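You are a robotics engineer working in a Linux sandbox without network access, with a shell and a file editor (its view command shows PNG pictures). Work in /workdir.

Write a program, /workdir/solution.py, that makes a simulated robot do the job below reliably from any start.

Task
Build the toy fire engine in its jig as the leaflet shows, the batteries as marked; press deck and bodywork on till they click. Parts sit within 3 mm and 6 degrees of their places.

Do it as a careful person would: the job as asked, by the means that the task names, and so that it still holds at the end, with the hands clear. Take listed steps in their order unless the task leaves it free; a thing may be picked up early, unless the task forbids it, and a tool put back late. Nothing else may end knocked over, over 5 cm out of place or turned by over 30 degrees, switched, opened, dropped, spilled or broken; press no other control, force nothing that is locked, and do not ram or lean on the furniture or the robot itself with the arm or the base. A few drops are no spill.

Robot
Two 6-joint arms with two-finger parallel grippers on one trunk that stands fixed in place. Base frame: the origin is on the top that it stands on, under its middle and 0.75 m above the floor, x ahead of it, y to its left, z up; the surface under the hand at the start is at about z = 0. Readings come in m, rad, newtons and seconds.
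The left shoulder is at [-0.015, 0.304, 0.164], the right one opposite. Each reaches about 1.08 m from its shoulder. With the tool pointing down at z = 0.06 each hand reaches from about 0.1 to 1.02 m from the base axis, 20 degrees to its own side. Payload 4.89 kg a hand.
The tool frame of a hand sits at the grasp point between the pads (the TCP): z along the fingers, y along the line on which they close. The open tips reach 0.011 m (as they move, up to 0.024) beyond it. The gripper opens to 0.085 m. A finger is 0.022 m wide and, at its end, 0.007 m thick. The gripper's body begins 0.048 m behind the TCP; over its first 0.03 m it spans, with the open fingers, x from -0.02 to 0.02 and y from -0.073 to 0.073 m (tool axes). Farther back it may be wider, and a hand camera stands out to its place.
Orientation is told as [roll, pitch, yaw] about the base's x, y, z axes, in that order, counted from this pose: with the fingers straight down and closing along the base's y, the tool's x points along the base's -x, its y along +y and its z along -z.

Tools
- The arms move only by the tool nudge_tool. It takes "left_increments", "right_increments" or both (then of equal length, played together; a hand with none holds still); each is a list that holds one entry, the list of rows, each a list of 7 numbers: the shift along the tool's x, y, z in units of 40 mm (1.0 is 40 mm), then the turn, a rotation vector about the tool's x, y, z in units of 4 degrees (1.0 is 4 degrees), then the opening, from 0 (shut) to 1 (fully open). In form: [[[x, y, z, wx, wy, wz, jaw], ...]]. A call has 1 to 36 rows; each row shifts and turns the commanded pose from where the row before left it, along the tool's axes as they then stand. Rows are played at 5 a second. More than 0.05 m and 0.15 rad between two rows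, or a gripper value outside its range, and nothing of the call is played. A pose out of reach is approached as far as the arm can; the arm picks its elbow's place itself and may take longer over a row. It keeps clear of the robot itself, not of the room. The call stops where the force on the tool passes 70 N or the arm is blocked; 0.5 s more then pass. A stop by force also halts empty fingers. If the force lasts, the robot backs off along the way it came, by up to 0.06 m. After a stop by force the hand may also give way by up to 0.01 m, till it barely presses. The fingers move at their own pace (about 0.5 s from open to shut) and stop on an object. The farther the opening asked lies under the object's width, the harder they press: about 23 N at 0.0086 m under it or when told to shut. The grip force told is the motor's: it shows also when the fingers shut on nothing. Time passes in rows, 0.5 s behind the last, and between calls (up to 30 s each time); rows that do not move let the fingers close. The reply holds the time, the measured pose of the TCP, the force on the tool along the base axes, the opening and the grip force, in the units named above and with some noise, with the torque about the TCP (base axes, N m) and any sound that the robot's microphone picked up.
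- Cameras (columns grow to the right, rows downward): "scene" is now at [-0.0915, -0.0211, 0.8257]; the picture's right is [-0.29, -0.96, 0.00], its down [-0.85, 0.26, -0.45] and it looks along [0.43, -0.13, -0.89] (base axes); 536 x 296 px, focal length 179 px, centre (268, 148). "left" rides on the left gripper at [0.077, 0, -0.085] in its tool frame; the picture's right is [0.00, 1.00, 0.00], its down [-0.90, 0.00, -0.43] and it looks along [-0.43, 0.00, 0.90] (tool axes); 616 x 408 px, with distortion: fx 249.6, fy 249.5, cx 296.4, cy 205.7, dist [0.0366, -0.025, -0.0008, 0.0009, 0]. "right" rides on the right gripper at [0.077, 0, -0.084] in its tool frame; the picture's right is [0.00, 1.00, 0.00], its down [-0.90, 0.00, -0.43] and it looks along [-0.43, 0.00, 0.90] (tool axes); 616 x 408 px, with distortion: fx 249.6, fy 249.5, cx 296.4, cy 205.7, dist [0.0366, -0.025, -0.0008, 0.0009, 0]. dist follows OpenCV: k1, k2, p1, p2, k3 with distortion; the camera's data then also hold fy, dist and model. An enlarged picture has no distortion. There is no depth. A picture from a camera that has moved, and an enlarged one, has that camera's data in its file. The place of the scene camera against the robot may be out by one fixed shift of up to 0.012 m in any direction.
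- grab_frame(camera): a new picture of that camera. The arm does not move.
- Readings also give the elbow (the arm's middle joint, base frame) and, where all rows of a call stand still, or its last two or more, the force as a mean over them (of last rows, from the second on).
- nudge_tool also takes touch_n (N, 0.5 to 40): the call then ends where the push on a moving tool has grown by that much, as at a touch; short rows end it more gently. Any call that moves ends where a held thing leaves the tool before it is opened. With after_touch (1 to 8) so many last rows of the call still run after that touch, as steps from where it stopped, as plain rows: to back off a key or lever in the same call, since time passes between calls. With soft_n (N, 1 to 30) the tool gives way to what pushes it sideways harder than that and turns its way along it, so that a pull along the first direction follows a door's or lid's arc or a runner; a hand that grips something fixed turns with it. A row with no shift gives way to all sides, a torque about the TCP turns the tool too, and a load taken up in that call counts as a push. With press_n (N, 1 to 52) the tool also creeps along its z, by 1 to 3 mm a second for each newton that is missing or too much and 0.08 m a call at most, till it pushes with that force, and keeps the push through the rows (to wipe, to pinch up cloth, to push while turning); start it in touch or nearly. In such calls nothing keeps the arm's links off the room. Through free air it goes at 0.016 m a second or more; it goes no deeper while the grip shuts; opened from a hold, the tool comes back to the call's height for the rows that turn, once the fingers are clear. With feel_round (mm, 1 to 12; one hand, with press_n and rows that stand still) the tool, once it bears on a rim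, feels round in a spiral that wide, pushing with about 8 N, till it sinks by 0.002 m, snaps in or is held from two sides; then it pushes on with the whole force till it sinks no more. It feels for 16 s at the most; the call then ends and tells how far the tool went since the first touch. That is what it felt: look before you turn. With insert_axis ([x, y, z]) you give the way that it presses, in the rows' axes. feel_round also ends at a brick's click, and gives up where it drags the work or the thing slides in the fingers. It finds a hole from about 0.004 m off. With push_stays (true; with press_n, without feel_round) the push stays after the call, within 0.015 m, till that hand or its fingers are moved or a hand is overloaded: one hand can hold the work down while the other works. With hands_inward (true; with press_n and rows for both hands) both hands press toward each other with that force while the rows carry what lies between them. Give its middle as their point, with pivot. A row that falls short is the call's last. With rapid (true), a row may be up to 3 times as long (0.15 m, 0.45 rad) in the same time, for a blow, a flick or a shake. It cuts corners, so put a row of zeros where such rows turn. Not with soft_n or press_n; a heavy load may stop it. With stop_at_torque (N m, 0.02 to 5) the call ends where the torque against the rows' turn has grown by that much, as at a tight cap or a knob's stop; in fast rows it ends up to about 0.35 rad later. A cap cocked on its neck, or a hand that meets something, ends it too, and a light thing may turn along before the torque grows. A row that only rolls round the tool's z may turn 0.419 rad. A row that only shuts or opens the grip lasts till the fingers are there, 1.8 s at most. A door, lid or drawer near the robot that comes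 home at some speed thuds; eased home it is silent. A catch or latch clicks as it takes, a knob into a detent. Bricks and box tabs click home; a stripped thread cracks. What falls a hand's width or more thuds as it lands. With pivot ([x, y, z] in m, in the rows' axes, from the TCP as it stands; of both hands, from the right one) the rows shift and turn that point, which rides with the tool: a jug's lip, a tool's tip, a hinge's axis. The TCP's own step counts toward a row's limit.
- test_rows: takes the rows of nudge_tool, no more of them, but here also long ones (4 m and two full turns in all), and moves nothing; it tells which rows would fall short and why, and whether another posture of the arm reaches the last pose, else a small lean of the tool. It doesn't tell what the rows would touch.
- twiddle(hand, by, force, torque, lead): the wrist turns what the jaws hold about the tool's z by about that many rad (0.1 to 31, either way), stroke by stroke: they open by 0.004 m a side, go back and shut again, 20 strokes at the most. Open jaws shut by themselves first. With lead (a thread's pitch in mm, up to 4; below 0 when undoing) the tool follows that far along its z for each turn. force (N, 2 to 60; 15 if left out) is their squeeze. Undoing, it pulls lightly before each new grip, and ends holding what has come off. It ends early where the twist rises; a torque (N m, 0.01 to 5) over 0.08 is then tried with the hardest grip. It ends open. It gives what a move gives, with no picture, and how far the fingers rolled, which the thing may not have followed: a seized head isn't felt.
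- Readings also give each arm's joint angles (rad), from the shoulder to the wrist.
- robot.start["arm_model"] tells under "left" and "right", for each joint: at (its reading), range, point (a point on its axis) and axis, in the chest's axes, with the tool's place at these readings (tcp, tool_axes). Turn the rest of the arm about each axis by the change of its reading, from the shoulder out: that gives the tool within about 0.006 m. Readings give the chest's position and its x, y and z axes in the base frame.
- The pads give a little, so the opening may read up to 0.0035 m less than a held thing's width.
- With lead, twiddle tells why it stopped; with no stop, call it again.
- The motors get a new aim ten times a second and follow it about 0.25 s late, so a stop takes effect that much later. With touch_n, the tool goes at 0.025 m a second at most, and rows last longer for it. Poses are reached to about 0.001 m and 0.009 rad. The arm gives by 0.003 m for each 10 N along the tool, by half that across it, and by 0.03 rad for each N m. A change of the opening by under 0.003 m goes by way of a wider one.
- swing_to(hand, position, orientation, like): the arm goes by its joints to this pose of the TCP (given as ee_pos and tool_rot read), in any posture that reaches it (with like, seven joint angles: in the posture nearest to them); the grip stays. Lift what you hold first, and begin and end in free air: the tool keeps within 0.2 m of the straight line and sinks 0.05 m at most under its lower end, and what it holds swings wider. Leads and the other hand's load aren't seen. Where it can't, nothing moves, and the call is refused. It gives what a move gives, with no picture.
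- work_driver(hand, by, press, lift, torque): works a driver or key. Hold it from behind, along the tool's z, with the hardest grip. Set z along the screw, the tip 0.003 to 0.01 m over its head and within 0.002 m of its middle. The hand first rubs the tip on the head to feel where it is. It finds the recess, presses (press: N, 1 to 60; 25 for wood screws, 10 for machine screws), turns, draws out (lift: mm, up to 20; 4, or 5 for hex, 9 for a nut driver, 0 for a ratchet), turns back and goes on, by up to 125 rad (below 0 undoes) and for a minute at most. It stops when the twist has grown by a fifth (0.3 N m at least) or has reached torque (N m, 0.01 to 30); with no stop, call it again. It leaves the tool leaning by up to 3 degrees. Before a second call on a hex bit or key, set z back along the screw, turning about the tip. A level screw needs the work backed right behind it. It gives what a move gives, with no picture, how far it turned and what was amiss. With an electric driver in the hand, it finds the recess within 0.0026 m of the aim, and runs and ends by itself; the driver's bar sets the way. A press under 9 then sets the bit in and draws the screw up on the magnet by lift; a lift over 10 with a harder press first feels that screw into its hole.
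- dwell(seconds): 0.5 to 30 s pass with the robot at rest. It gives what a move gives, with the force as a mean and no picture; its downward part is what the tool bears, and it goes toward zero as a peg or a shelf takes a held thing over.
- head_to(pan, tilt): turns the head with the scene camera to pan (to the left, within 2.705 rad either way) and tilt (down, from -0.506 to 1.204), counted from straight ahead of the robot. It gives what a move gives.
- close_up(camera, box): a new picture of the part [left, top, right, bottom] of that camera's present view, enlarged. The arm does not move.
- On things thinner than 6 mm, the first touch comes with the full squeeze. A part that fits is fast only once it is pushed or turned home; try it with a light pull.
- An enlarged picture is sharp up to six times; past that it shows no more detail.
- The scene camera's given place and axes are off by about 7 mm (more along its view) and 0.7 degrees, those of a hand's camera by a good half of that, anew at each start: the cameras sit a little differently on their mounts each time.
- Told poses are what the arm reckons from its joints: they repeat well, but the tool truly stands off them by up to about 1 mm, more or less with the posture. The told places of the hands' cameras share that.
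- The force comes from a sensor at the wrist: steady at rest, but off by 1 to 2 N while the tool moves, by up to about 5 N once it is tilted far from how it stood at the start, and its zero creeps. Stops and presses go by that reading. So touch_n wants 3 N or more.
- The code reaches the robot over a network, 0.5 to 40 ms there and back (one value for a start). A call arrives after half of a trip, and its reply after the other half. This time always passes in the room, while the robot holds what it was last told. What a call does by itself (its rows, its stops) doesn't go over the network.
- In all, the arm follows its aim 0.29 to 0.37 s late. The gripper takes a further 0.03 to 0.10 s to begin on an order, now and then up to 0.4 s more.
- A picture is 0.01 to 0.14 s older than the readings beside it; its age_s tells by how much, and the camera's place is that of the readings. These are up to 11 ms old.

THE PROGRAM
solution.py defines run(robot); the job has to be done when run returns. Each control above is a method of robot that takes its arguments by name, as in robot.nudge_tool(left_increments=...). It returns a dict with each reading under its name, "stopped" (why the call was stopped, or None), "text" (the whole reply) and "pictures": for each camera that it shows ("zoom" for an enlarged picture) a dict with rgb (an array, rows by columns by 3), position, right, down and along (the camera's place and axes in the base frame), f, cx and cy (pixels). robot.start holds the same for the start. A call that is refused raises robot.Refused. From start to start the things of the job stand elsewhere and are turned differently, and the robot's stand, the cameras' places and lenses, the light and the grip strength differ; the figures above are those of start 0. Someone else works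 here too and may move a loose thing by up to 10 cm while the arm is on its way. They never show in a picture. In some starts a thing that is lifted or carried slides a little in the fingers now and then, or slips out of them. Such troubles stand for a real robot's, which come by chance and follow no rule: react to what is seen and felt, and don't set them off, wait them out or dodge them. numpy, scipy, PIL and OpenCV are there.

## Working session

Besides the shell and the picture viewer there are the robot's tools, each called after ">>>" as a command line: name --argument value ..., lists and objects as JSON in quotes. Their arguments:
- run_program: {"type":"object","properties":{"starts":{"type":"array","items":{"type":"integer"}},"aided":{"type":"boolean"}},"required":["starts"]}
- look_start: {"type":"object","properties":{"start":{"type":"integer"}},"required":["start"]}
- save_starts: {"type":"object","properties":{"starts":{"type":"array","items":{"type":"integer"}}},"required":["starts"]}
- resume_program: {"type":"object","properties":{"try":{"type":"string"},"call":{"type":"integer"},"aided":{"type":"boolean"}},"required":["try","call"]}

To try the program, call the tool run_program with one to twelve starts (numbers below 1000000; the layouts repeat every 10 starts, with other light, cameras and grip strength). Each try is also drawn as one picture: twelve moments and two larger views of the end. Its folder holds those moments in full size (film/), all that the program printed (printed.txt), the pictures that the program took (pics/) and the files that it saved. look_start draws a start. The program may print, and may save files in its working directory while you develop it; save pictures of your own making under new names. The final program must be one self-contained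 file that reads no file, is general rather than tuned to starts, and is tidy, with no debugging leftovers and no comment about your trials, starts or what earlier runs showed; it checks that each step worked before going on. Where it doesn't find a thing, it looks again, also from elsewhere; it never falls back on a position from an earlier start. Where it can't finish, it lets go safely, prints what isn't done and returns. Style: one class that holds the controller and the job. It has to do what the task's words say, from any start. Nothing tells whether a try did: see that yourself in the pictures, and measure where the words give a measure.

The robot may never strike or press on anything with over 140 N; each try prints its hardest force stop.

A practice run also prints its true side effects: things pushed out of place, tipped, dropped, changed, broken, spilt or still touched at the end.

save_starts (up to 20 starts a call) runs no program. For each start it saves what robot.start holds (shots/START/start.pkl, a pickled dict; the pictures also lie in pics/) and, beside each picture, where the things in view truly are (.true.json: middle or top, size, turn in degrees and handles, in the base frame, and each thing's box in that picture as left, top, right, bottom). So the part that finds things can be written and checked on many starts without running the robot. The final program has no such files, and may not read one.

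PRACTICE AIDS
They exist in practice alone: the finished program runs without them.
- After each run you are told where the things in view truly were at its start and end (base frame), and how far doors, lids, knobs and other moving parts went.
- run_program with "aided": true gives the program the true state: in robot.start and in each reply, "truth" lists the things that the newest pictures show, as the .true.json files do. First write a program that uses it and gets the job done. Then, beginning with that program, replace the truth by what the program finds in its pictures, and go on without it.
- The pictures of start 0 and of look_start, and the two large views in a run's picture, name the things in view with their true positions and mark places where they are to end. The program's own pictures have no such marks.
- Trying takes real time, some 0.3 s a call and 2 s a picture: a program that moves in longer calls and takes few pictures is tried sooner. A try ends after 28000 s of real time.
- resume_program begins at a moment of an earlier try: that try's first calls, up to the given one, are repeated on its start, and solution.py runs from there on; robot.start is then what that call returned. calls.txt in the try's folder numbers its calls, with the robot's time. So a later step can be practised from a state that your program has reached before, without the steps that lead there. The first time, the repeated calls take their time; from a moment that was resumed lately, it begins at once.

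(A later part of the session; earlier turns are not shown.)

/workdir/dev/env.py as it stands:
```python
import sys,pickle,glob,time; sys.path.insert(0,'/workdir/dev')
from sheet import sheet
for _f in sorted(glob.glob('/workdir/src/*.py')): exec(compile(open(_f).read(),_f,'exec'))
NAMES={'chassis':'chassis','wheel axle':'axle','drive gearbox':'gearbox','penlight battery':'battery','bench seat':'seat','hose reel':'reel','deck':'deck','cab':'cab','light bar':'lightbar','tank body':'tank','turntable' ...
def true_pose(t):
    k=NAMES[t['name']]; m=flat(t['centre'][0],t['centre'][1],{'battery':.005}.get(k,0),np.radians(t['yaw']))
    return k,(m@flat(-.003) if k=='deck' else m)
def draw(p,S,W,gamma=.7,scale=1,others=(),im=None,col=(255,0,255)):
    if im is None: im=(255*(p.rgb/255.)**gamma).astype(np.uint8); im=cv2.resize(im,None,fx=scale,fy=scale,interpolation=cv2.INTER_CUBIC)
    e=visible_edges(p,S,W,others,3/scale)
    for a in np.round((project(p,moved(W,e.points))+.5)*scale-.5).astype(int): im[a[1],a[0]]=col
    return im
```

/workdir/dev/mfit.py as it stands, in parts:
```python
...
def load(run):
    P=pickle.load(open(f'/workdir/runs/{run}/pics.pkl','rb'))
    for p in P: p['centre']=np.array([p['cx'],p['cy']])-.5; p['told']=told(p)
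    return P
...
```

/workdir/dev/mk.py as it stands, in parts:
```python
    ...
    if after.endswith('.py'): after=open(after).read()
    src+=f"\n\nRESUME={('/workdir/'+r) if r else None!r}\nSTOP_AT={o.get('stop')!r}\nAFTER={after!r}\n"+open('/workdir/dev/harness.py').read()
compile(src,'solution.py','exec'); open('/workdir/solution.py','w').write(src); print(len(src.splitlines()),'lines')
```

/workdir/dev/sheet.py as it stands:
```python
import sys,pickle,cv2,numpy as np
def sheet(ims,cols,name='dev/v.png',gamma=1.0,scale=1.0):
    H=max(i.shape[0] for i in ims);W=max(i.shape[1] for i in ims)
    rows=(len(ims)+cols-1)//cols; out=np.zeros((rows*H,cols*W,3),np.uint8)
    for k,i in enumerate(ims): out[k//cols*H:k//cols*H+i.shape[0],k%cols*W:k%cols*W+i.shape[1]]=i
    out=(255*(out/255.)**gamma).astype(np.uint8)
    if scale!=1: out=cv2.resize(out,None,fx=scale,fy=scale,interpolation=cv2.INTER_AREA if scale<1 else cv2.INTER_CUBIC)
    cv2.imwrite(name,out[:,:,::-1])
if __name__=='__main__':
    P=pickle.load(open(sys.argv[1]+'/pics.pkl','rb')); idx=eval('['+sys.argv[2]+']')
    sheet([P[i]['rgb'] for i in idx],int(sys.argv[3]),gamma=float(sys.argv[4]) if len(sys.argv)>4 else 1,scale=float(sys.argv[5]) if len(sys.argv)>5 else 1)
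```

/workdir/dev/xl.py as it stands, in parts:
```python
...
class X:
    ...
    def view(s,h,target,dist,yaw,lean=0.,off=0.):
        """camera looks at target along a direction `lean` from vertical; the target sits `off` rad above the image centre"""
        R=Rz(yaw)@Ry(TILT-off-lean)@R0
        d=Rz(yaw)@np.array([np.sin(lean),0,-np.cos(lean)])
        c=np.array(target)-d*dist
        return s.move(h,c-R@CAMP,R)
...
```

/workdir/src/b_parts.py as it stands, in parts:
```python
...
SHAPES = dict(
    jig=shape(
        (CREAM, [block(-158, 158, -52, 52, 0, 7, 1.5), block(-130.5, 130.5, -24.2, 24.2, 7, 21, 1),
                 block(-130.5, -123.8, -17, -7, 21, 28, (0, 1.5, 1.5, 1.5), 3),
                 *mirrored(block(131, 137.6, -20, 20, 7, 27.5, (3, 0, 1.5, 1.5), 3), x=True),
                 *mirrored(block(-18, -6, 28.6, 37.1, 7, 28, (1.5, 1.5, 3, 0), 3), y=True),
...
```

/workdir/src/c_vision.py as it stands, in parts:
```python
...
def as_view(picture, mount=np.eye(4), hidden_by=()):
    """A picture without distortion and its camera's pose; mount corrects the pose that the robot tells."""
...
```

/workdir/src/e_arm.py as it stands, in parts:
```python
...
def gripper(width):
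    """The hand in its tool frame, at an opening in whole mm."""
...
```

```bash
cd /workdir; cut -c1-220 runs/009_start2/log.txt | sed -n '1,400p' | grep -v "^[0-9]* \(close_up\|grab_frame\)" | head -150
```

```text
1 t5.7 nudge l 21  (213.2,811.3,360.7 y68.6) F [-0.2, -0.1, -0.7] w85.3 g0 
3 t9.8 nudge r 17  (361.9,-299.8,359.9 y-0.1) F [0.0, -1.4, 1.1] w85.3 g0 
  identify jig [(0.51, '(271.3,-582.2,0.1 y-90.2)')]
5 t14.9 nudge l 11  (-250.5,702.8,358.8 y137.4) F [0.0, 0.2, -0.5] w85.3 g0 
7 t17.8 nudge r 11  (304.0,-582.1,170.5 y0.0) F [0.3, -1.0, 1.7] w85.3 g0 
   fit 8 engine d [-0.3, -0.3, 1.1] [-0.2, -0.1, -0.0] q 0.58
   fit 8 engine d [0.3, 0.3, 1.1] [0.2, 0.1, -0.0] q 0.53
10 t21.4 nudge r 14  (276.2,-550.0,169.7 y83.0) F [1.7, 1.6, 0.6] w85.3 g0 
   fit 11 engine d [-1.1, -0.3, 1.6] [-0.1, -0.1, -0.0] q 0.58
13 t27.2 nudge r 25  (275.3,-613.8,169.7 y-82.6) F [-1.6, -1.8, 0.3] w85.3 g0 
   fit 14 engine d [0.8, -0.9, 1.6] [-0.2, -0.0, 0.0] q 0.58
  calibrate right True [0.0, 0.9, 1.5] [-0.09, 0.1, -0.0] (274.1,-579.5,0.0 y-90.2)
16 t31.3 nudge r 16  (363.3,-965.4,347.0 y-1.3) F [0.7, 0.2, 1.1] w85.3 g0 
19 t33.5 nudge r 6  (412.4,-819.2,360.7 y-0.0) F [0.1, -1.2, 0.9] w85.3 g0 
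22 t36.1 nudge r 8  (412.1,-578.7,360.5 y0.1) F [0.1, -1.6, 1.4] w85.3 g0 
25 t38.7 nudge r 8  (412.5,-339.6,359.4 y0.0) F [0.1, -1.1, 1.0] w85.3 g0 
28 t41.3 nudge r 8  (413.3,-100.2,360.3 y0.0) F [0.1, -1.6, 1.3] w85.3 g0 
  identify tank [(0.64, '(273.7,-821.0,-0.0 y-123.0)')]
  identify deck [(0.5, '(106.1,-959.4,0.1 y85.2)')]
  identify chassis [(0.4, '(112.8,-177.1,-0.0 y41.9)')]
  identify ladder [(0.55, '(411.8,-831.8,-0.0 y-97.1)')]
  identify cab [(0.72, '(350.9,-981.5,-0.0 y-103.7)')]
  identify gearbox [(0.59, '(417.8,-565.9,-0.0 y104.7)')]
  identify axle [(0.59, '(152.6,-596.9,-0.1 y172.2)'), (0.63, '(485.3,-217.6,-0.3 y15.6)'), (0.58, '(371.4,-437.0,-0.2 y37.5)')]
  identify battery [(0.59, '(467.5,-415.0,5.0 y-9.3)'), (0.53, '(458.7,-460.0,5.0 y-8.5)')]
  identify turntable [(0.5, '(353.0,-685.4,0.0 y18.5)')]
  identify reel [(0.59, '(485.5,-837.9,0.0 y0.0)'), (0.56, '(453.1,-315.7,0.0 y0.0)')]
  identify lightbar [(0.54, '(488.0,-620.4,-0.0 y112.9)')]
  identify seat [(0.58, '(481.9,-733.7,-0.0 y83.7)')]
== prepare (call 29, t 41, wall 54)
== chassis (call 29, t 41, wall 57)
  PICK chassis right cost 0.8 lean 10 room 6.0 at (112.8,-177.1,-0.0 y41.9) goal (274.1,-579.5,21.0 y-90.2)
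31 t63.7 nudge r 12  (120.9,-168.5,91.5 y41.9) F [0.5, -0.3, 0.4] w72.0 g0 
   rec 32 chassis (112.8,-177.1,-0.0 y41.9) -> (112.4,-177.5,-0.6 y42.1) q 0.43
34 t65.3 nudge r 2  (120.6,-170.8,56.1 y41.8) F [0.3, 0.0, 0.3] w72.0 g0 
35 t67.2 nudge r 2 {'touch_n': 4} (120.1,-170.0,22.9 y42.3) F [0.1, 0.2, 0.4] w72.0 g0 
36 t68.3 nudge r 2  (119.9,-170.1,21.8 y42.3) F [0.4, 0.3, 0.5] w72.0 g0 
37 t69.3 nudge r 2  (120.9,-170.6,22.8 y41.9) F [0.6, 0.0, 0.5] w72.0 g0 
38 t70.3 nudge r 1  (120.9,-170.5,23.1 y41.9) F [0.2, -0.1, 0.3] w56.0 g20 
40 t76.6 nudge r 28  (275.0,-589.0,59.6 y-90.1) F [-1.2, -1.0, -0.5] w56.0 g20 
   fit 41 chassis d [-0.8, 0.0, 1.1] [-0.0, 1.0, -0.3] q 0.47
   fit 41 engine d [0.9, 0.3, -0.1] [-0.0, -0.0, -0.0] q 0.67
42 t77.9 nudge r 2  (274.0,-591.9,56.7 y-90.5) F [-0.8, -0.9, -0.8] w56.0 g19 
43 t79.0 nudge r 2  (274.4,-591.3,56.5 y-90.5) F [-1.2, -0.8, -0.8] w56.0 g20 
44 t80.4 nudge r 2 {'touch_n': 5} (274.1,-592.0,45.0 y-90.5) F [-0.9, -1.2, 0.6] w56.0 g19 stopped in row 2 (right hand): TOUCH
  NOTE chassis down [-0.2, -0.5, -1.8] F [-0.9, -1.2, 0.6]
45 t81.8 nudge r 1  (274.1,-592.0,45.0 y-90.5) F [-1.0, -1.0, 0.4] w61.5 g0 
46 t83.0 nudge r 3  (274.0,-591.6,86.8 y-90.5) F [-0.5, -1.5, -0.3] w61.5 g0 
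   fit 47 engine d [0.6, 0.1, -0.0] [-0.0, 0.0, -0.0] q 0.63
   fit 47 chassis d [0.5, -0.1, -1.3] [0.0, -0.1, -0.1] q 0.50
== rear axle (call 47, t 83, wall 91)
  PICK axle right cost 0.3 lean 0 room 6.0 at (485.3,-217.6,-0.3 y15.6) goal (274.4,-465.5,11.2 y-90.2)
49 t88.2 nudge r 20  (475.1,-181.8,92.2 y15.6) F [-0.1, -0.9, 0.2] w30.5 g0 
   rec 50 axle (485.3,-217.6,-0.3 y15.6) -> (486.3,-217.1,-1.4 y15.5) q 0.58
52 t89.5 nudge r 2  (476.5,-182.4,76.1 y15.6) F [-0.2, -0.8, 0.3] w30.5 g0 
53 t90.8 nudge r 1 {'touch_n': 4} (476.9,-183.0,57.1 y15.6) F [-0.4, -0.6, 0.7] w30.5 g0 
54 t91.8 nudge r 2  (476.8,-183.0,57.2 y15.1) F [-0.2, -0.5, 0.6] w30.5 g0 
55 t92.8 nudge r 2  (476.6,-181.7,57.1 y15.6) F [0.4, -0.3, -0.1] w30.5 g0 
56 t93.9 nudge r 1  (476.6,-181.7,57.2 y15.6) F [0.0, -0.3, 0.2] w14.0 g20 
58 t99.2 nudge r 23  (310.6,-465.7,89.6 y-90.1) F [-0.3, 0.0, -0.3] w14.0 g21 
   fit 59 axle d [-1.3, -0.3, 1.7] [0.5, 1.8, 0.1] q 0.65
   fit 59 engine d [1.2, 0.4, -0.3] [-0.0, -0.0, 0.2] q 0.39
60 t100.6 nudge r 2  (311.3,-469.4,82.9 y-90.2) F [-0.4, -0.8, -0.1] w14.0 g21 
61 t101.6 nudge r 2  (309.9,-469.9,82.6 y-89.5) F [-0.5, -0.5, -0.5] w14.0 g20 
62 t102.6 nudge r 2  (311.2,-469.2,82.5 y-90.1) F [-0.2, -0.7, -0.3] w14.0 g20 
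63 t104.2 nudge r 2 {'touch_n': 5} (310.1,-469.9,68.8 y-89.6) F [-0.4, -0.8, 0.8] w14.0 g20 stopped in row 2 (right hand): TOUCH
  NOTE rear axle down [-0.5, -0.3, -0.3] F [-0.4, -0.8, 0.8]
64 t105.2 nudge r 1  (310.1,-469.9,68.7 y-89.6) F [-0.4, -0.9, 0.0] w18.7 g0 
65 t106.4 nudge r 3  (310.1,-469.6,115.0 y-89.6) F [-0.3, -0.8, -0.3] w18.7 g0 
   fit 66 engine d [1.0, -0.3, 0.4] [0.0, 0.0, 0.0] q 0.38
   fit 66 axle d [0.2, -0.5, -1.3] [0.0, 0.8, 0.6] q 0.70
== middle axle (call 66, t 106, wall 113)
  PICK axle right cost 0.4 lean 1 room 6.0 at (371.4,-437.0,-0.2 y37.5) goal (274.2,-537.5,11.2 y-90.2)
68 t111.4 nudge r 19  (349.8,-408.0,94.8 y37.6) F [0.0, -0.6, 0.1] w30.0 g0 
   rec 69 axle (371.4,-437.0,-0.2 y37.5) -> (372.3,-435.9,-1.9 y37.1) q 0.60
   rec 69 battery (458.7,-460.0,5.0 y-8.5) -> (459.5,-460.3,4.9 y-8.9) q 0.58
71 t112.7 nudge r 2  (350.4,-407.0,74.5 y37.1) F [-0.2, -0.5, 0.5] w30.0 g0 
72 t114.2 nudge r 1 {'touch_n': 4} (350.6,-407.1,57.1 y37.1) F [0.1, -0.5, -0.2] w30.0 g0 
73 t115.2 nudge r 2  (350.5,-407.2,56.2 y37.1) F [0.0, -0.3, 0.3] w30.0 g0 
74 t116.3 nudge r 1  (350.5,-407.2,56.3 y37.1) F [0.0, -0.3, 0.2] w14.0 g18 
76 t122.2 nudge r 26  (309.5,-538.0,88.8 y-90.1) F [-0.3, -0.7, 0.0] w14.0 g19 
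   fit 77 axle d [-0.6, -0.1, -0.4] [0.0, 2.2, 0.1] q 0.64
   fit 77 engine d [0.9, 0.2, 0.2] [0.0, 0.0, 0.2] q 0.48
78 t123.8 nudge r 3  (310.6,-533.0,82.7 y-90.1) F [0.2, -0.1, -0.3] w14.0 g19 
79 t124.8 nudge r 2  (310.1,-533.9,82.6 y-90.1) F [0.6, -0.1, -0.6] w14.0 g19 
80 t126.4 nudge r 2 {'touch_n': 5} (310.3,-533.5,68.3 y-89.6) F [0.2, 0.0, 1.1] w14.0 g19 stopped in row 2 (right hand): TOUCH
  NOTE middle axle down [-0.0, -0.0, -0.6] F [0.2, 0.0, 1.1]
81 t127.8 nudge r 1  (310.3,-533.5,68.2 y-89.6) F [0.2, 0.2, -0.2] w18.7 g0 
82 t129.0 nudge r 3  (310.2,-533.3,114.9 y-89.6) F [0.7, -0.1, -0.3] w18.7 g0 
   fit 83 engine d [0.7, 0.1, 0.1] [0.0, 0.0, 0.3] q 0.50
   fit 83 axle d [0.7, -0.1, -0.7] [-0.1, -0.2, 0.1] q 0.71
== front axle (call 83, t 129, wall 134)
  PICK axle right cost 1.0 lean 15 room 6.0 at (152.6,-596.9,-0.1 y172.2) goal (273.8,-679.5,11.2 y-90.2)
85 t133.3 nudge r 16  (156.9,-634.0,95.7 y-7.8) F [0.0, -0.8, 0.2] w30.0 g0 
   rec 86 axle (152.6,-596.9,-0.1 y172.2) -> (152.9,-597.0,-1.7 y172.3) q 0.62
88 t134.5 nudge r 2  (156.8,-634.4,77.6 y-7.8) F [-0.1, -0.9, 0.8] w30.0 g0 
89 t136.0 nudge r 1 {'touch_n': 4} (157.7,-633.8,54.9 y-7.4) F [-0.2, -1.3, 0.6] w30.0 g0 
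90 t137.0 nudge r 2  (157.9,-634.0,55.2 y-7.9) F [-0.6, -0.9, 1.0] w30.0 g0 
91 t138.1 nudge r 1  (157.9,-634.0,55.2 y-7.9) F [-0.5, -0.9, 0.8] w13.5 g19 
93 t143.2 nudge r 22  (238.4,-679.7,88.8 y-89.9) F [0.1, -0.1, -0.2] w13.5 g18 
   fit 94 axle d [-0.3, 0.1, 0.1] [0.1, 1.9, -0.1] q 0.64
   fit 94 engine d [0.5, -0.1, -1.1] [0.0, 0.0, 0.2] q 0.45
95 t144.8 nudge r 3  (237.4,-675.5,81.8 y-90.3) F [0.5, 0.4, -0.6] w13.5 g19 
96 t146.3 nudge r 2 {'touch_n': 5} (237.9,-675.1,68.8 y-90.2) F [0.3, -0.2, 1.2] w13.5 g18 stopped in row 2 (right hand): TOUCH
  NOTE front axle down [0.1, 0.4, 0.7] F [0.3, -0.2, 1.2]
97 t147.3 nudge r 1  (237.8,-675.3,68.8 y-90.1) F [0.6, 0.0, 0.1] w18.7 g0 
98 t148.5 nudge r 3  (237.8,-674.9,114.5 y-90.1) F [0.3, 0.2, -0.2] w18.7 g0 
   fit 99 engine d [1.8, -0.1, -0.9] [0.0, -0.0, 0.3] q 0.44
   fit 99 axle d [-0.9, 0.1, 0.4] [-0.3, -1.0, -0.4] q 0.69
== left battery (call 99, t 148, wall 152)
101 t151.0 nudge r 7  (274.7,-534.8,119.6 y-90.2) F [-1.6, -2.3, -0.5] w18.7 g0 
   fit 102 chassis d [-0.6, -0.4, -1.3] [-0.0, -0.0, 0.2] q 0.43
  PICK battery right cost 0.6 lean 0 room 6.0 at (467.5,-415.0,5.0 y-9.3) goal (288.3,-502.0,25.4 y-90.2)
104 t155.6 nudge r 18  (467.3,-414.8,92.8 y-9.2) F [0.1, -0.3, -0.4] w30.0 g0 
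   rec 105 battery (467.5,-415.0,5.0 y-9.3) -> (467.6,-415.5,5.0 y-8.3) q 0.57
   rec 105 battery (459.5,-460.3,4.9 y-8.9) -> (460.8,-460.6,4.8 y-8.9) q 0.52
107 t156.9 nudge r 2  (467.3,-415.6,53.4 y-8.2) F [-0.3, -0.6, 0.1] w30.0 g0 
108 t158.2 nudge r 1 {'touch_n': 4} (467.3,-415.7,34.4 y-8.2) F [-0.5, -0.2, 0.0] w30.0 g0 
109 t159.2 nudge r 1  (467.3,-415.7,34.4 y-8.2) F [-0.5, -0.3, 0.0] w14.0 g19 
111 t163.7 nudge r 19  (288.2,-501.4,74.8 y-90.5) F [-0.3, -0.5, 0.0] w14.0 g18 
   fit 112 battery d [-0.8, -0.3, -0.4] [0.0, 3.0, 0.3] q 0.39
   fit 112 engine d [0.5, -0.3, -0.4] [0.0, -0.0, 0.3] q 0.44
113 t165.3 nudge r 2  (288.2,-506.3,64.9 y-89.4) F [0.5, 2.6, 6.3] w14.0 g20 
114 t166.3 nudge r 2  (288.1,-507.2,62.8 y-89.7) F [1.6, 1.9, 5.5] w14.0 g19 
115 t167.4 nudge r 2 {'touch_n': 5} (288.4,-507.5,59.9 y-89.9) F [0.0, 0.1, 0.2] w14.0 g19 stopped in row 2 (right hand): TOUCH
  NOTE left battery down [0.4, -0.7, 11.3] F [0.0, 0.1, 0.2]
116 t168.4 nudge r 6 {'touch_n': 12} (288.2,-507.3,59.5 y-89.9) F [-0.1, 0.0, -0.3] w14.0 g20 stopped in row 3 (right hand): TOUCH
  NOTE left battery pressed [0.2, -0.5, 10.9] F [-0.1, 0.0, -0.3]
117 t169.4 nudge r 1  (288.2,-507.4,59.6 y-89.9) F [-0.2, -0.1, -0.2] w19.2 g0 
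118 t170.7 nudge r 3  (288.0,-506.6,106.2 y-89.9) F [0.2, -0.2, -0.4] w19.2 g0 
   fit 119 engine d [1.9, 0.3, -0.6] [-0.0, 0.0, -0.5] q 0.38
   fit 119 battery d [0.6, -1.3, 2.5] [0.2, 1.2, 0.2] q 0.37
== right battery (call 119, t 171, wall 173)
  PICK battery right cost 1.7 lean 10 room 6.0 at (460.8,-460.6,4.8 y-8.9) goal (260.3,-501.9,25.4 y89.8)
121 t174.7 nudge r 14  (457.3,-460.0,95.2 y-8.7) F [-0.2, -0.1, -0.5] w30.0 g0 
   rec 122 battery (460.8,-460.6,4.8 y-8.9) -> (461.3,-461.2,4.7 y-9.0) q 0.58
124 t175.9 nudge r 2  (457.3,-460.1,53.8 y-8.7) F [-0.1, 0.4, -0.1] w30.0 g0 
125 t177.2 nudge r 1 {'touch_n': 4} (457.7,-461.2,35.8 y-9.2) F [0.2, 0.5, -0.1] w30.0 g0 
126 t178.2 nudge r 2  (457.7,-461.2,36.0 y-9.2) F [0.0, 0.6, 0.2] w30.0 g0 
127 t179.2 nudge r 2  (458.5,-460.3,36.1 y-8.6) F [-0.1, 0.2, -0.2] w30.0 g0 
128 t180.3 nudge r 1  (458.5,-460.3,36.0 y-8.6) F [0.0, 0.2, 0.4] w14.0 g18 
130 t185.2 nudge r 21  (259.4,-505.0,77.1 y89.8) F [-0.6, -1.2, -0.3] w14.0 g18 
   fit 131 battery d [-1.6, -0.1, 0.8] [0.0, -0.1, 0.1] q 0.54
   fit 131 engine d [-0.5, 0.5, -1.1] [-0.0, -0.0, -0.2] q 0.38
132 t186.8 nudge r 2  (262.3,-505.6,73.3 y89.8) F [-0.5, -1.0, -0.1] w14.0 g19 
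133 t187.8 nudge r 2  (260.5,-504.5,73.2 y89.7) F [-0.6, -1.0, -0.5] w14.0 g18 
134 t188.9 nudge r 2  (261.3,-504.7,74.1 y89.8) F [-0.5, -0.5, -0.5] w14.0 g18 
135 t190.2 nudge r 2 {'touch_n': 5} (261.9,-504.9,63.9 y89.8) F [-0.1, -1.0, 0.7] w14.0 g18 stopped in row 2 (right hand): TOUCH
  NOTE right battery down [0.8, -0.2, 4.6] F [-0.1, -1.0, 0.7]
136 t191.3 nudge r 4 {'touch_n': 12} (261.5,-505.0,62.9 y89.8) F [-0.4, -0.8, -0.5] w14.0 g18 stopped in row 3 (right hand): TOUCH
```

```bash
cd /workdir && cut -c1-260 runs/009_start4/log.txt | head -40
```

```text
1 t5.1 nudge l 21  (212.0,811.7,359.6 y68.8) F [-0.1, -0.1, 0.6] w85.3 g0 
3 t7.3 nudge r 8  (362.5,-300.0,360.8 y0.1) F [0.1, 0.5, 0.5] w85.3 g0 
4 grab_frame right
  identify jig []
6 t12.2 nudge r 14  (362.3,200.2,358.1 y0.1) F [-0.2, 0.8, 0.4] w85.3 g0 
7 grab_frame right
  identify jig [(0.38, '(283.6,789.5,0.0 y89.9)')]
8 t20.8 nudge r 33  (-251.0,-701.5,361.4 y-137.8) F [-0.1, -0.1, 0.2] w85.3 g0 
10 t24.6 nudge l 16  (315.4,789.4,170.0 y-0.2) F [-0.4, 0.0, 0.9] w85.3 g0 
11 close_up left
   fit 11 engine d [-5.5, 0.6, -9.8] [-0.0, -0.3, -0.1] q 0.36
   fit 11 engine d [5.5, -0.6, -9.8] [0.0, 0.3, -0.1] q 0.36
13 t28.3 nudge l 14  (287.3,821.7,169.8 y83.0) F [0.4, 0.1, 0.6] w85.3 g0 
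14 close_up left
   fit 14 engine d [-6.7, 1.7, -10.3] [0.2, -0.1, 0.1] q 0.37
16 t34.1 nudge l 25  (288.2,757.6,170.2 y-82.9) F [-1.0, 0.2, -0.1] w85.3 g0 
17 close_up left
   fit 17 engine d [-6.5, 1.5, -10.4] [-0.2, -0.1, -0.0] q 0.36
  calibrate left True [-1.0, 2.1, -10.1] [-0.01, -0.24, 0.02] (285.3,768.6,0.0 y90.4)
19 t38.1 nudge l 16  (373.7,1149.9,345.9 y0.8) F [0.1, -0.6, 0.8] w85.3 g0 
20 grab_frame left
22 t40.3 nudge l 6  (413.2,1008.3,360.6 y-0.1) F [-0.4, 0.8, 0.6] w85.3 g0 
23 grab_frame left
25 t42.9 nudge l 8  (413.2,768.5,360.7 y-0.0) F [0.2, 0.1, 0.5] w85.3 g0 
26 grab_frame left
28 t45.4 nudge l 8  (414.0,528.5,360.3 y0.3) F [-0.3, 0.6, 0.1] w85.3 g0 
29 grab_frame left
31 t48.0 nudge l 8  (411.7,288.5,359.9 y-0.0) F [-0.7, 0.6, 0.5] w85.3 g0 
32 grab_frame left
  identify tank []
  identify deck []
  identify chassis []
  identify ladder []
  identify cab []
  identify gearbox [(0.31, '(582.0,785.3,0.0 y-94.9)')]
  identify axle [(0.77, '(258.7,168.6,0.1 y168.1)'), (0.61, '(455.3,221.3,0.4 y124.4)')]
  identify battery []
  identify turntable [(0.3, '(418.6,618.0,0.0 y-92.6)')]
  identify reel []
  identify lightbar []
```

```bash
cd /workdir && cut -c1-220 runs/009_start2/log.txt | grep -v "^[0-9]* \(close_up\|grab_frame\)" | tail -n +151; cat > dev/show.py <<'E'
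"""show.py RUN cols n n n ... (fit overlay if there is one; rN raw)"""
import sys,os,pickle,cv2,numpy as np; sys.path.insert(0,'/workdir/dev')
from sheet import sheet
r='/workdir/runs/'+sys.argv[1]; ims=[]
for a in sys.argv[3:]:
    n=int(a.lstrip('r')); f=f'{r}/fit_{n:03d}.png'
    im=cv2.imread(f)[...,::-1].copy() if os.path.exists(f) and a[0]!='r' else (255*(pickle.load(open(f'{r}/pic_{n:03d}.pkl','rb'))['pic']['rgb']/255.)**.7).astype(np.uint8)
    cv2.putText(im,a,(4,18),0,.6,(255,255,0),2); ims.append(im)
sheet(ims,int(sys.argv[2]),name='/workdir/dev/v.png')
E
python dev/show.py 009_start2 3 41 47 59 102 112 119 131 r140 
```

```text
  NOTE right battery pressed [0.4, -0.3, 3.6] F [-0.4, -0.8, -0.5]
137 t192.3 nudge r 1  (261.7,-505.0,64.1 y89.8) F [-0.2, -1.1, -0.5] w19.2 g0 
138 t193.6 nudge r 3  (260.9,-504.3,110.3 y89.8) F [-0.2, -0.8, -0.7] w19.2 g0 
   fit 139 engine d [-0.2, 0.4, -1.4] [-0.0, -0.0, -0.2] q 0.38
   fit 139 battery d [1.1, -0.2, 0.9] [-0.0, 1.3, 2.3] q 0.50
== gearbox (call 139, t 194, wall 194)
  PICK gearbox right cost 0.7 lean 0 room 6.0 at (417.8,-565.9,-0.0 y104.7) goal (274.0,-608.5,25.4 y-90.2)
141 t196.2 nudge r 6  (419.1,-570.4,93.4 y104.8) F [-0.8, -0.4, -0.3] w42.0 g0 
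   rec 142 gearbox (417.8,-565.9,-0.0 y104.7) -> (418.8,-565.8,-0.1 y105.8) q 0.36
   rec 142 lightbar (488.0,-620.4,-0.0 y112.9) -> (487.6,-620.0,-0.0 y113.3) q 0.60
144 t197.5 nudge r 2  (420.0,-571.3,53.5 y105.5) F [-0.4, -0.4, -0.5] w42.0 g0 
145 t199.0 nudge r 1 {'touch_n': 4} (420.7,-570.5,32.8 y106.0) F [-0.1, -0.3, -0.3] w42.0 g0 
146 t200.0 nudge r 2  (420.7,-570.3,31.9 y105.5) F [0.0, -0.4, -0.5] w42.0 g0 
147 t201.0 nudge r 2  (419.5,-570.5,30.8 y106.0) F [0.0, -0.6, -0.1] w42.0 g0 
148 t202.0 nudge r 1  (419.6,-570.4,30.8 y106.0) F [0.0, -0.6, -0.1] w26.0 g21 
150 t209.7 nudge r 35  (274.0,-604.0,72.2 y-90.2) F [-0.3, -0.6, -0.4] w26.0 g21 
   fit 151 gearbox d [0.3, -0.0, -1.1] [-0.0, 1.2, 0.6] q 0.46
   fit 151 engine d [2.3, 0.8, -1.3] [-0.0, -0.0, -0.3] q 0.41
152 t211.3 nudge r 2  (274.3,-605.8,65.0 y-90.2) F [-0.1, -0.5, -0.8] w26.0 g21 
153 t212.3 nudge r 2  (275.6,-606.5,66.0 y-89.7) F [-0.2, -0.9, -0.7] w26.0 g21 
154 t213.3 nudge r 2  (274.0,-606.7,65.9 y-89.8) F [0.1, -0.4, -0.6] w26.0 g21 
155 t214.7 nudge r 2 {'touch_n': 5} (274.7,-607.3,59.9 y-89.9) F [-0.2, -0.4, 1.0] w26.0 g21 stopped in row 2 (right hand): TOUCH
  NOTE gearbox down [-0.0, -1.0, 2.9] F [-0.2, -0.4, 1.0]
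156 t215.7 nudge r 4 {'touch_n': 12} (274.6,-607.1,59.8 y-89.9) F [0.0, -0.9, 0.5] w26.0 g20 stopped in row 3 (right hand): TOUCH
  NOTE gearbox pressed [-0.1, -0.8, 2.8] F [0.0, -0.9, 0.5]
157 t217.1 nudge r 1  (275.0,-606.6,59.6 y-89.9) F [-0.1, -0.5, -0.5] w31.2 g0 
158 t218.4 nudge r 3  (274.6,-606.4,100.5 y-89.9) F [0.1, -0.2, -0.8] w31.2 g0 
   fit 159 engine d [2.0, 1.0, -1.3] [-0.0, -0.0, -0.2] q 0.43
   fit 159 gearbox d [0.6, 0.6, -1.9] [-0.3, 0.1, -0.2] q 0.24
== deck (call 159, t 218, wall 219)
  PICK deck right cost 0.7 lean 0 room 6.0 at (106.1,-959.4,0.1 y85.2) goal (274.1,-579.5,30.0 y-90.2)
161 t221.9 nudge r 11  (107.1,-954.3,90.2 y-94.5) F [-0.3, -0.8, -0.6] w72.0 g0 
   rec 162 deck (106.1,-959.4,0.1 y85.2) -> (106.4,-959.6,0.1 y85.0) q 0.55
164 t223.2 nudge r 2  (107.3,-954.9,61.0 y-95.2) F [0.0, -0.1, -0.5] w72.0 g0 
165 t225.4 nudge r 2 {'touch_n': 4} (106.5,-954.6,22.8 y-95.2) F [-0.1, -0.3, -0.6] w72.0 g0 
166 t226.4 nudge r 1  (106.5,-954.6,22.9 y-95.2) F [0.5, -0.9, -0.4] w56.0 g20 
168 t233.5 nudge r 32  (272.5,-583.6,82.7 y89.8) F [0.0, 0.1, -1.2] w56.0 g20 
   fit 169 deck d [0.1, -0.3, 0.2] [-0.0, 0.1, -0.1] q 0.51
   fit 169 engine d [0.0, 0.8, -0.4] [-0.0, 0.0, -0.1] q 0.63
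170 t235.2 nudge r 2  (274.8,-586.3,76.0 y89.7) F [-0.3, -0.5, -1.7] w56.0 g20 
171 t236.8 nudge r 3 {'touch_n': 5} (274.7,-586.6,59.3 y89.7) F [-0.5, -0.4, -0.3] w56.0 g20 stopped in row 3 (right hand): TOUCH
  NOTE deck down [0.2, -0.4, 6.7] F [-0.5, -0.4, -0.3]
172 t238.7 nudge r 5 {'touch_n': 30} (274.9,-587.2,49.9 y89.8) F [1.5, -1.3, 2.0] w56.0 g20 stopped in row 5 (right hand): TOUCH
  NOTE deck pressed [0.4, -1.0, -2.7] F [1.5, -1.3, 2.0]
173 t239.9 nudge r 1  (274.6,-586.0,49.6 y89.8) F [0.0, -0.8, -0.7] w61.5 g0 
174 t241.1 nudge r 3  (274.7,-586.0,105.2 y89.8) F [-0.2, -0.6, -0.7] w61.5 g0 
   fit 175 engine d [-0.9, 0.1, -0.3] [-0.0, 0.0, -0.1] q 0.55
   fit 175 deck d [1.6, 0.4, 6.4] [0.5, -1.0, 0.0] q 0.54
== left reel (call 175, t 241, wall 244)
calls 175 t 241.1 wall 244Traceback (most recent call last):
  File "/workdir/dev/show.py", line 7, in <module>
    im=cv2.imread(f)[...,::-1].copy() if os.path.exists(f) and a[0]!='r' else (255*(pickle.load(open(f'{r}/pic_{n:03d}.pkl','rb'))['pic']['rgb']/255.)**.7).astype(np.uint8)
                                                                                                ~~~~^^^^^^^^^^^^^^^^^^^^^^^^^^^^^
FileNotFoundError: [Errno 2] No such file or directory: '/workdir/runs/009_start2/pic_140.pkl'
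```

```bash
cd /workdir && python dev/show.py 009_start2 3 41 47 59 102 112 119 131 r139 159 r169 175 r151
```

```text
(no output)
```

View /workdir/dev/v.png

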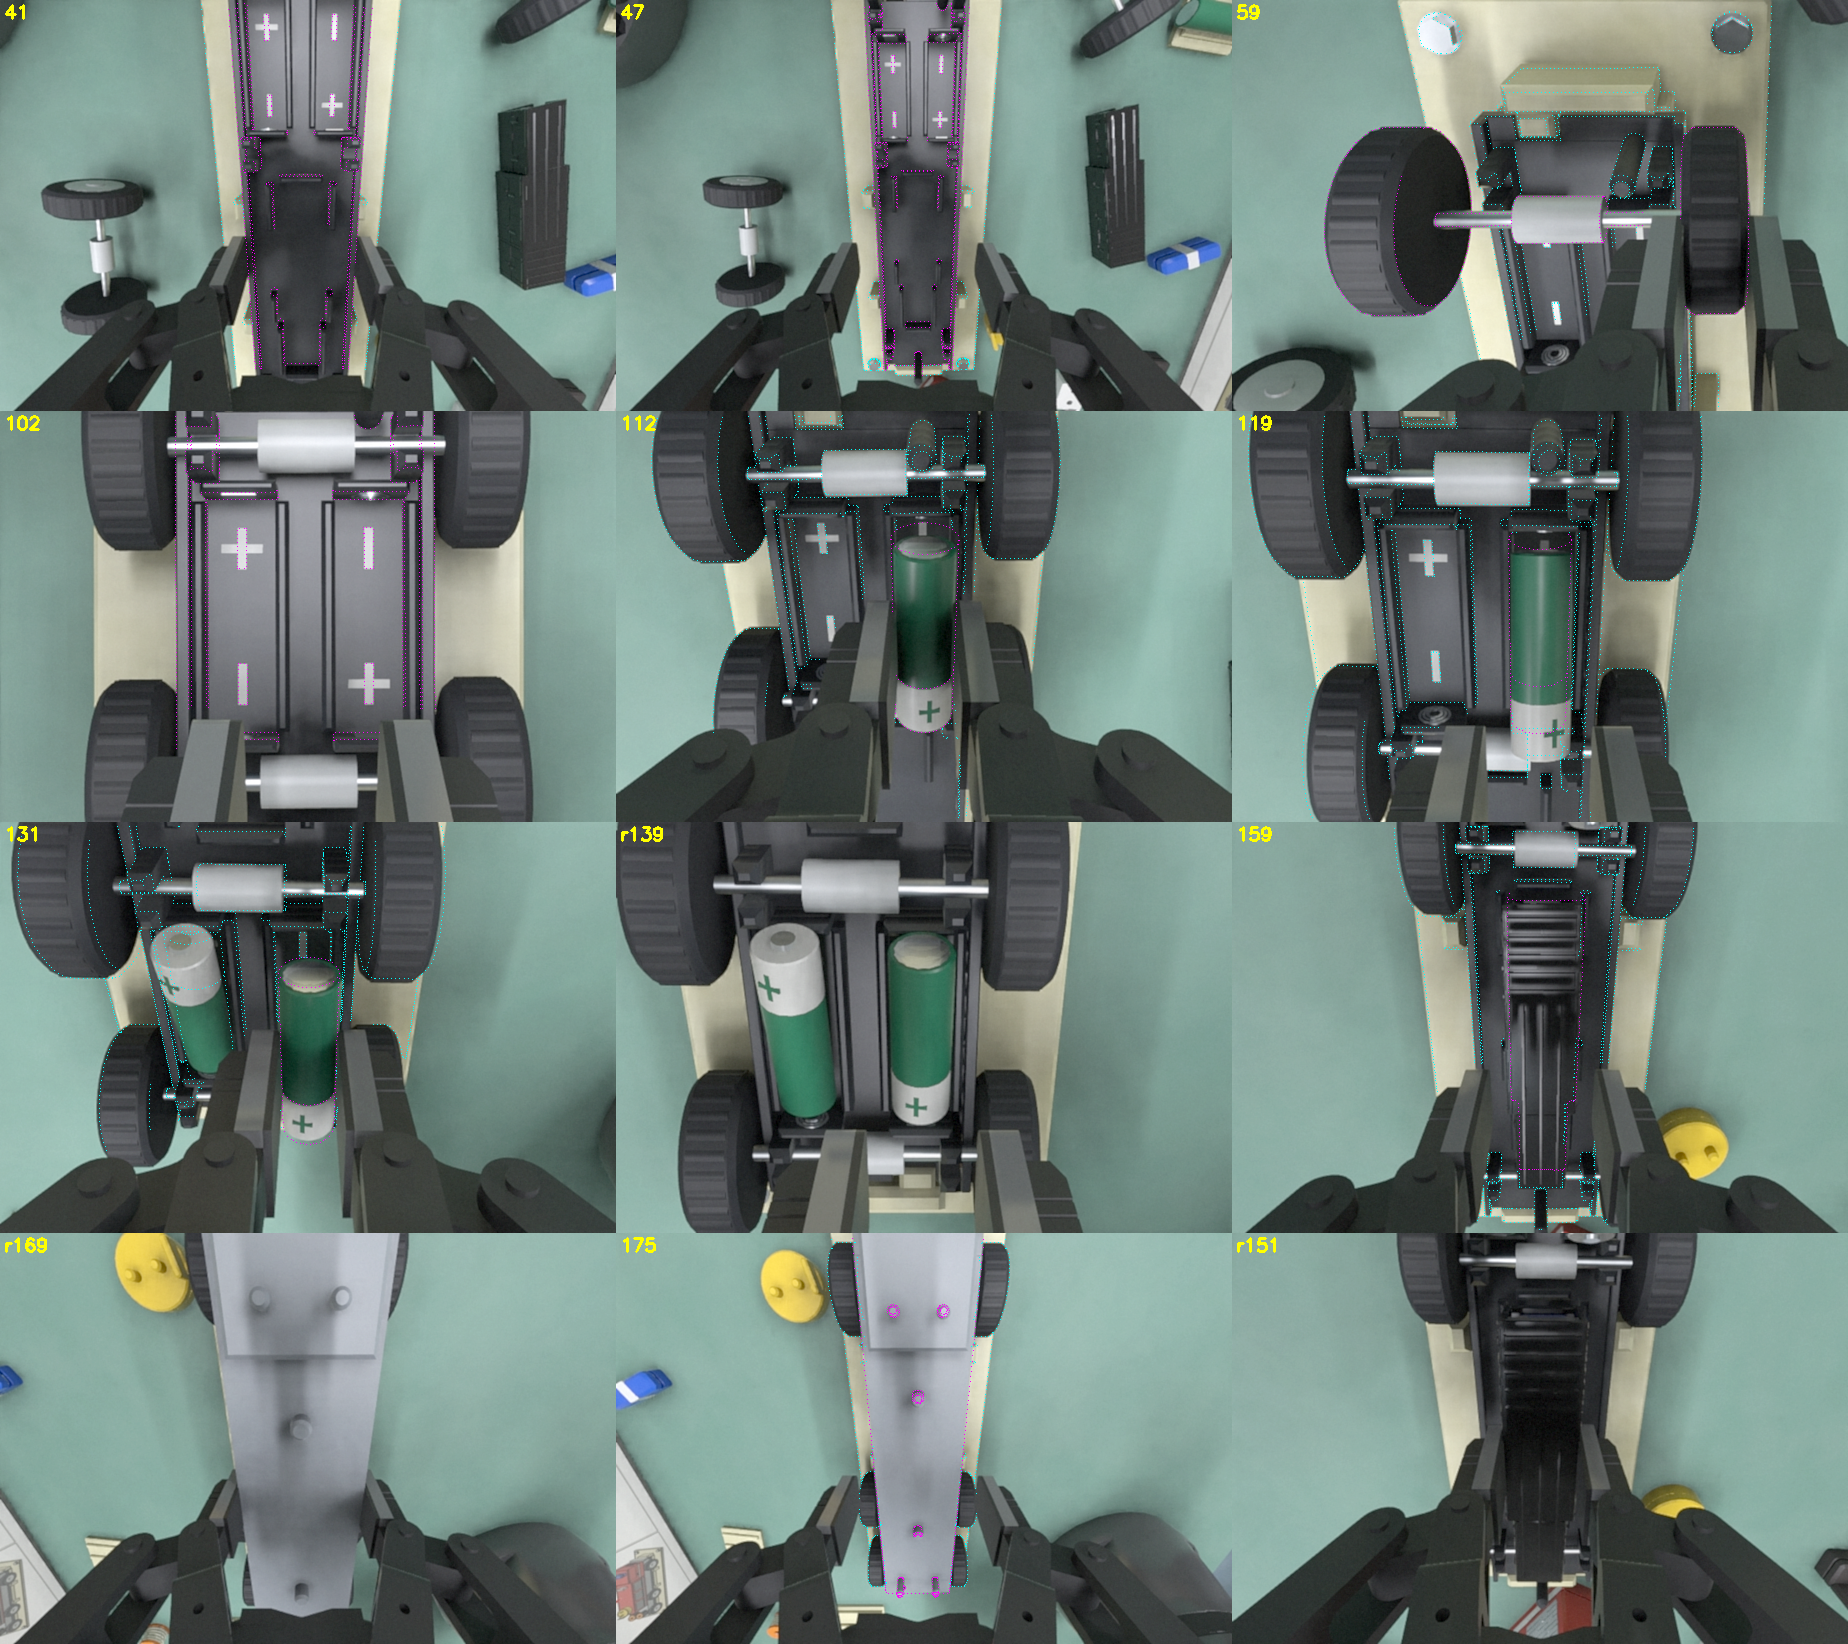

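```bash
cd /workdir && cat > dev/pk.py <<'E'
exec(open('/workdir/dev/env.py').read())
def load(run,n):
    d=Record(**pickle.load(open(f'/workdir/runs/{run}/pic_{n:03d}.pkl','rb')))
    d.view=as_view(d.pic,np.eye(4) if d.mount is None else d.mount,[(gripper(round(d.width)),d.tool)])
    d.engine=[] if d.jig is None else [(SHAPES[p.kind],d.jig@p.pose) for p in d.built.values()]
    return d
def crop(im,x0,y0,x1,y1,s=2): return cv2.resize(im[y0:y1,x0:x1],None,fx=s,fy=s,interpolation=cv2.INTER_CUBIC)
def fitpic(run,n): return cv2.imread(f'/workdir/runs/{run}/fit_{n:03d}.png')[...,::-1].copy()
E
python - <<'E'
exec(open('/workdir/dev/pk.py').read())
R='009_start2'
sheet([crop(fitpic(R,n),150,60,430,360,2.2) for n in (105,112,131,139)]+[crop(fitpic(R,151),180,20,460,360,1.9),(255*(load('009_start4',4).view.rgb/255.)**.7).astype(np.uint8)],3)
for n in (112,119,131,139,151,159):
    print(n,[(t['name'][:8],t['centre'],t['size'],t['yaw']) for t in load(R,n).truth if t['name'] in('penlight battery','drive gearbox','chassis')])
E
```

```text
Traceback (most recent call last):
  File "<stdin>", line 1, in <module>
  File "<string>", line 1, in <module>
  File "<string>", line 3, in <module>
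  File "/workdir/src/g_do.py", line 4
    def look_at(self, hand, part):
IndentationError: unexpected indent
```

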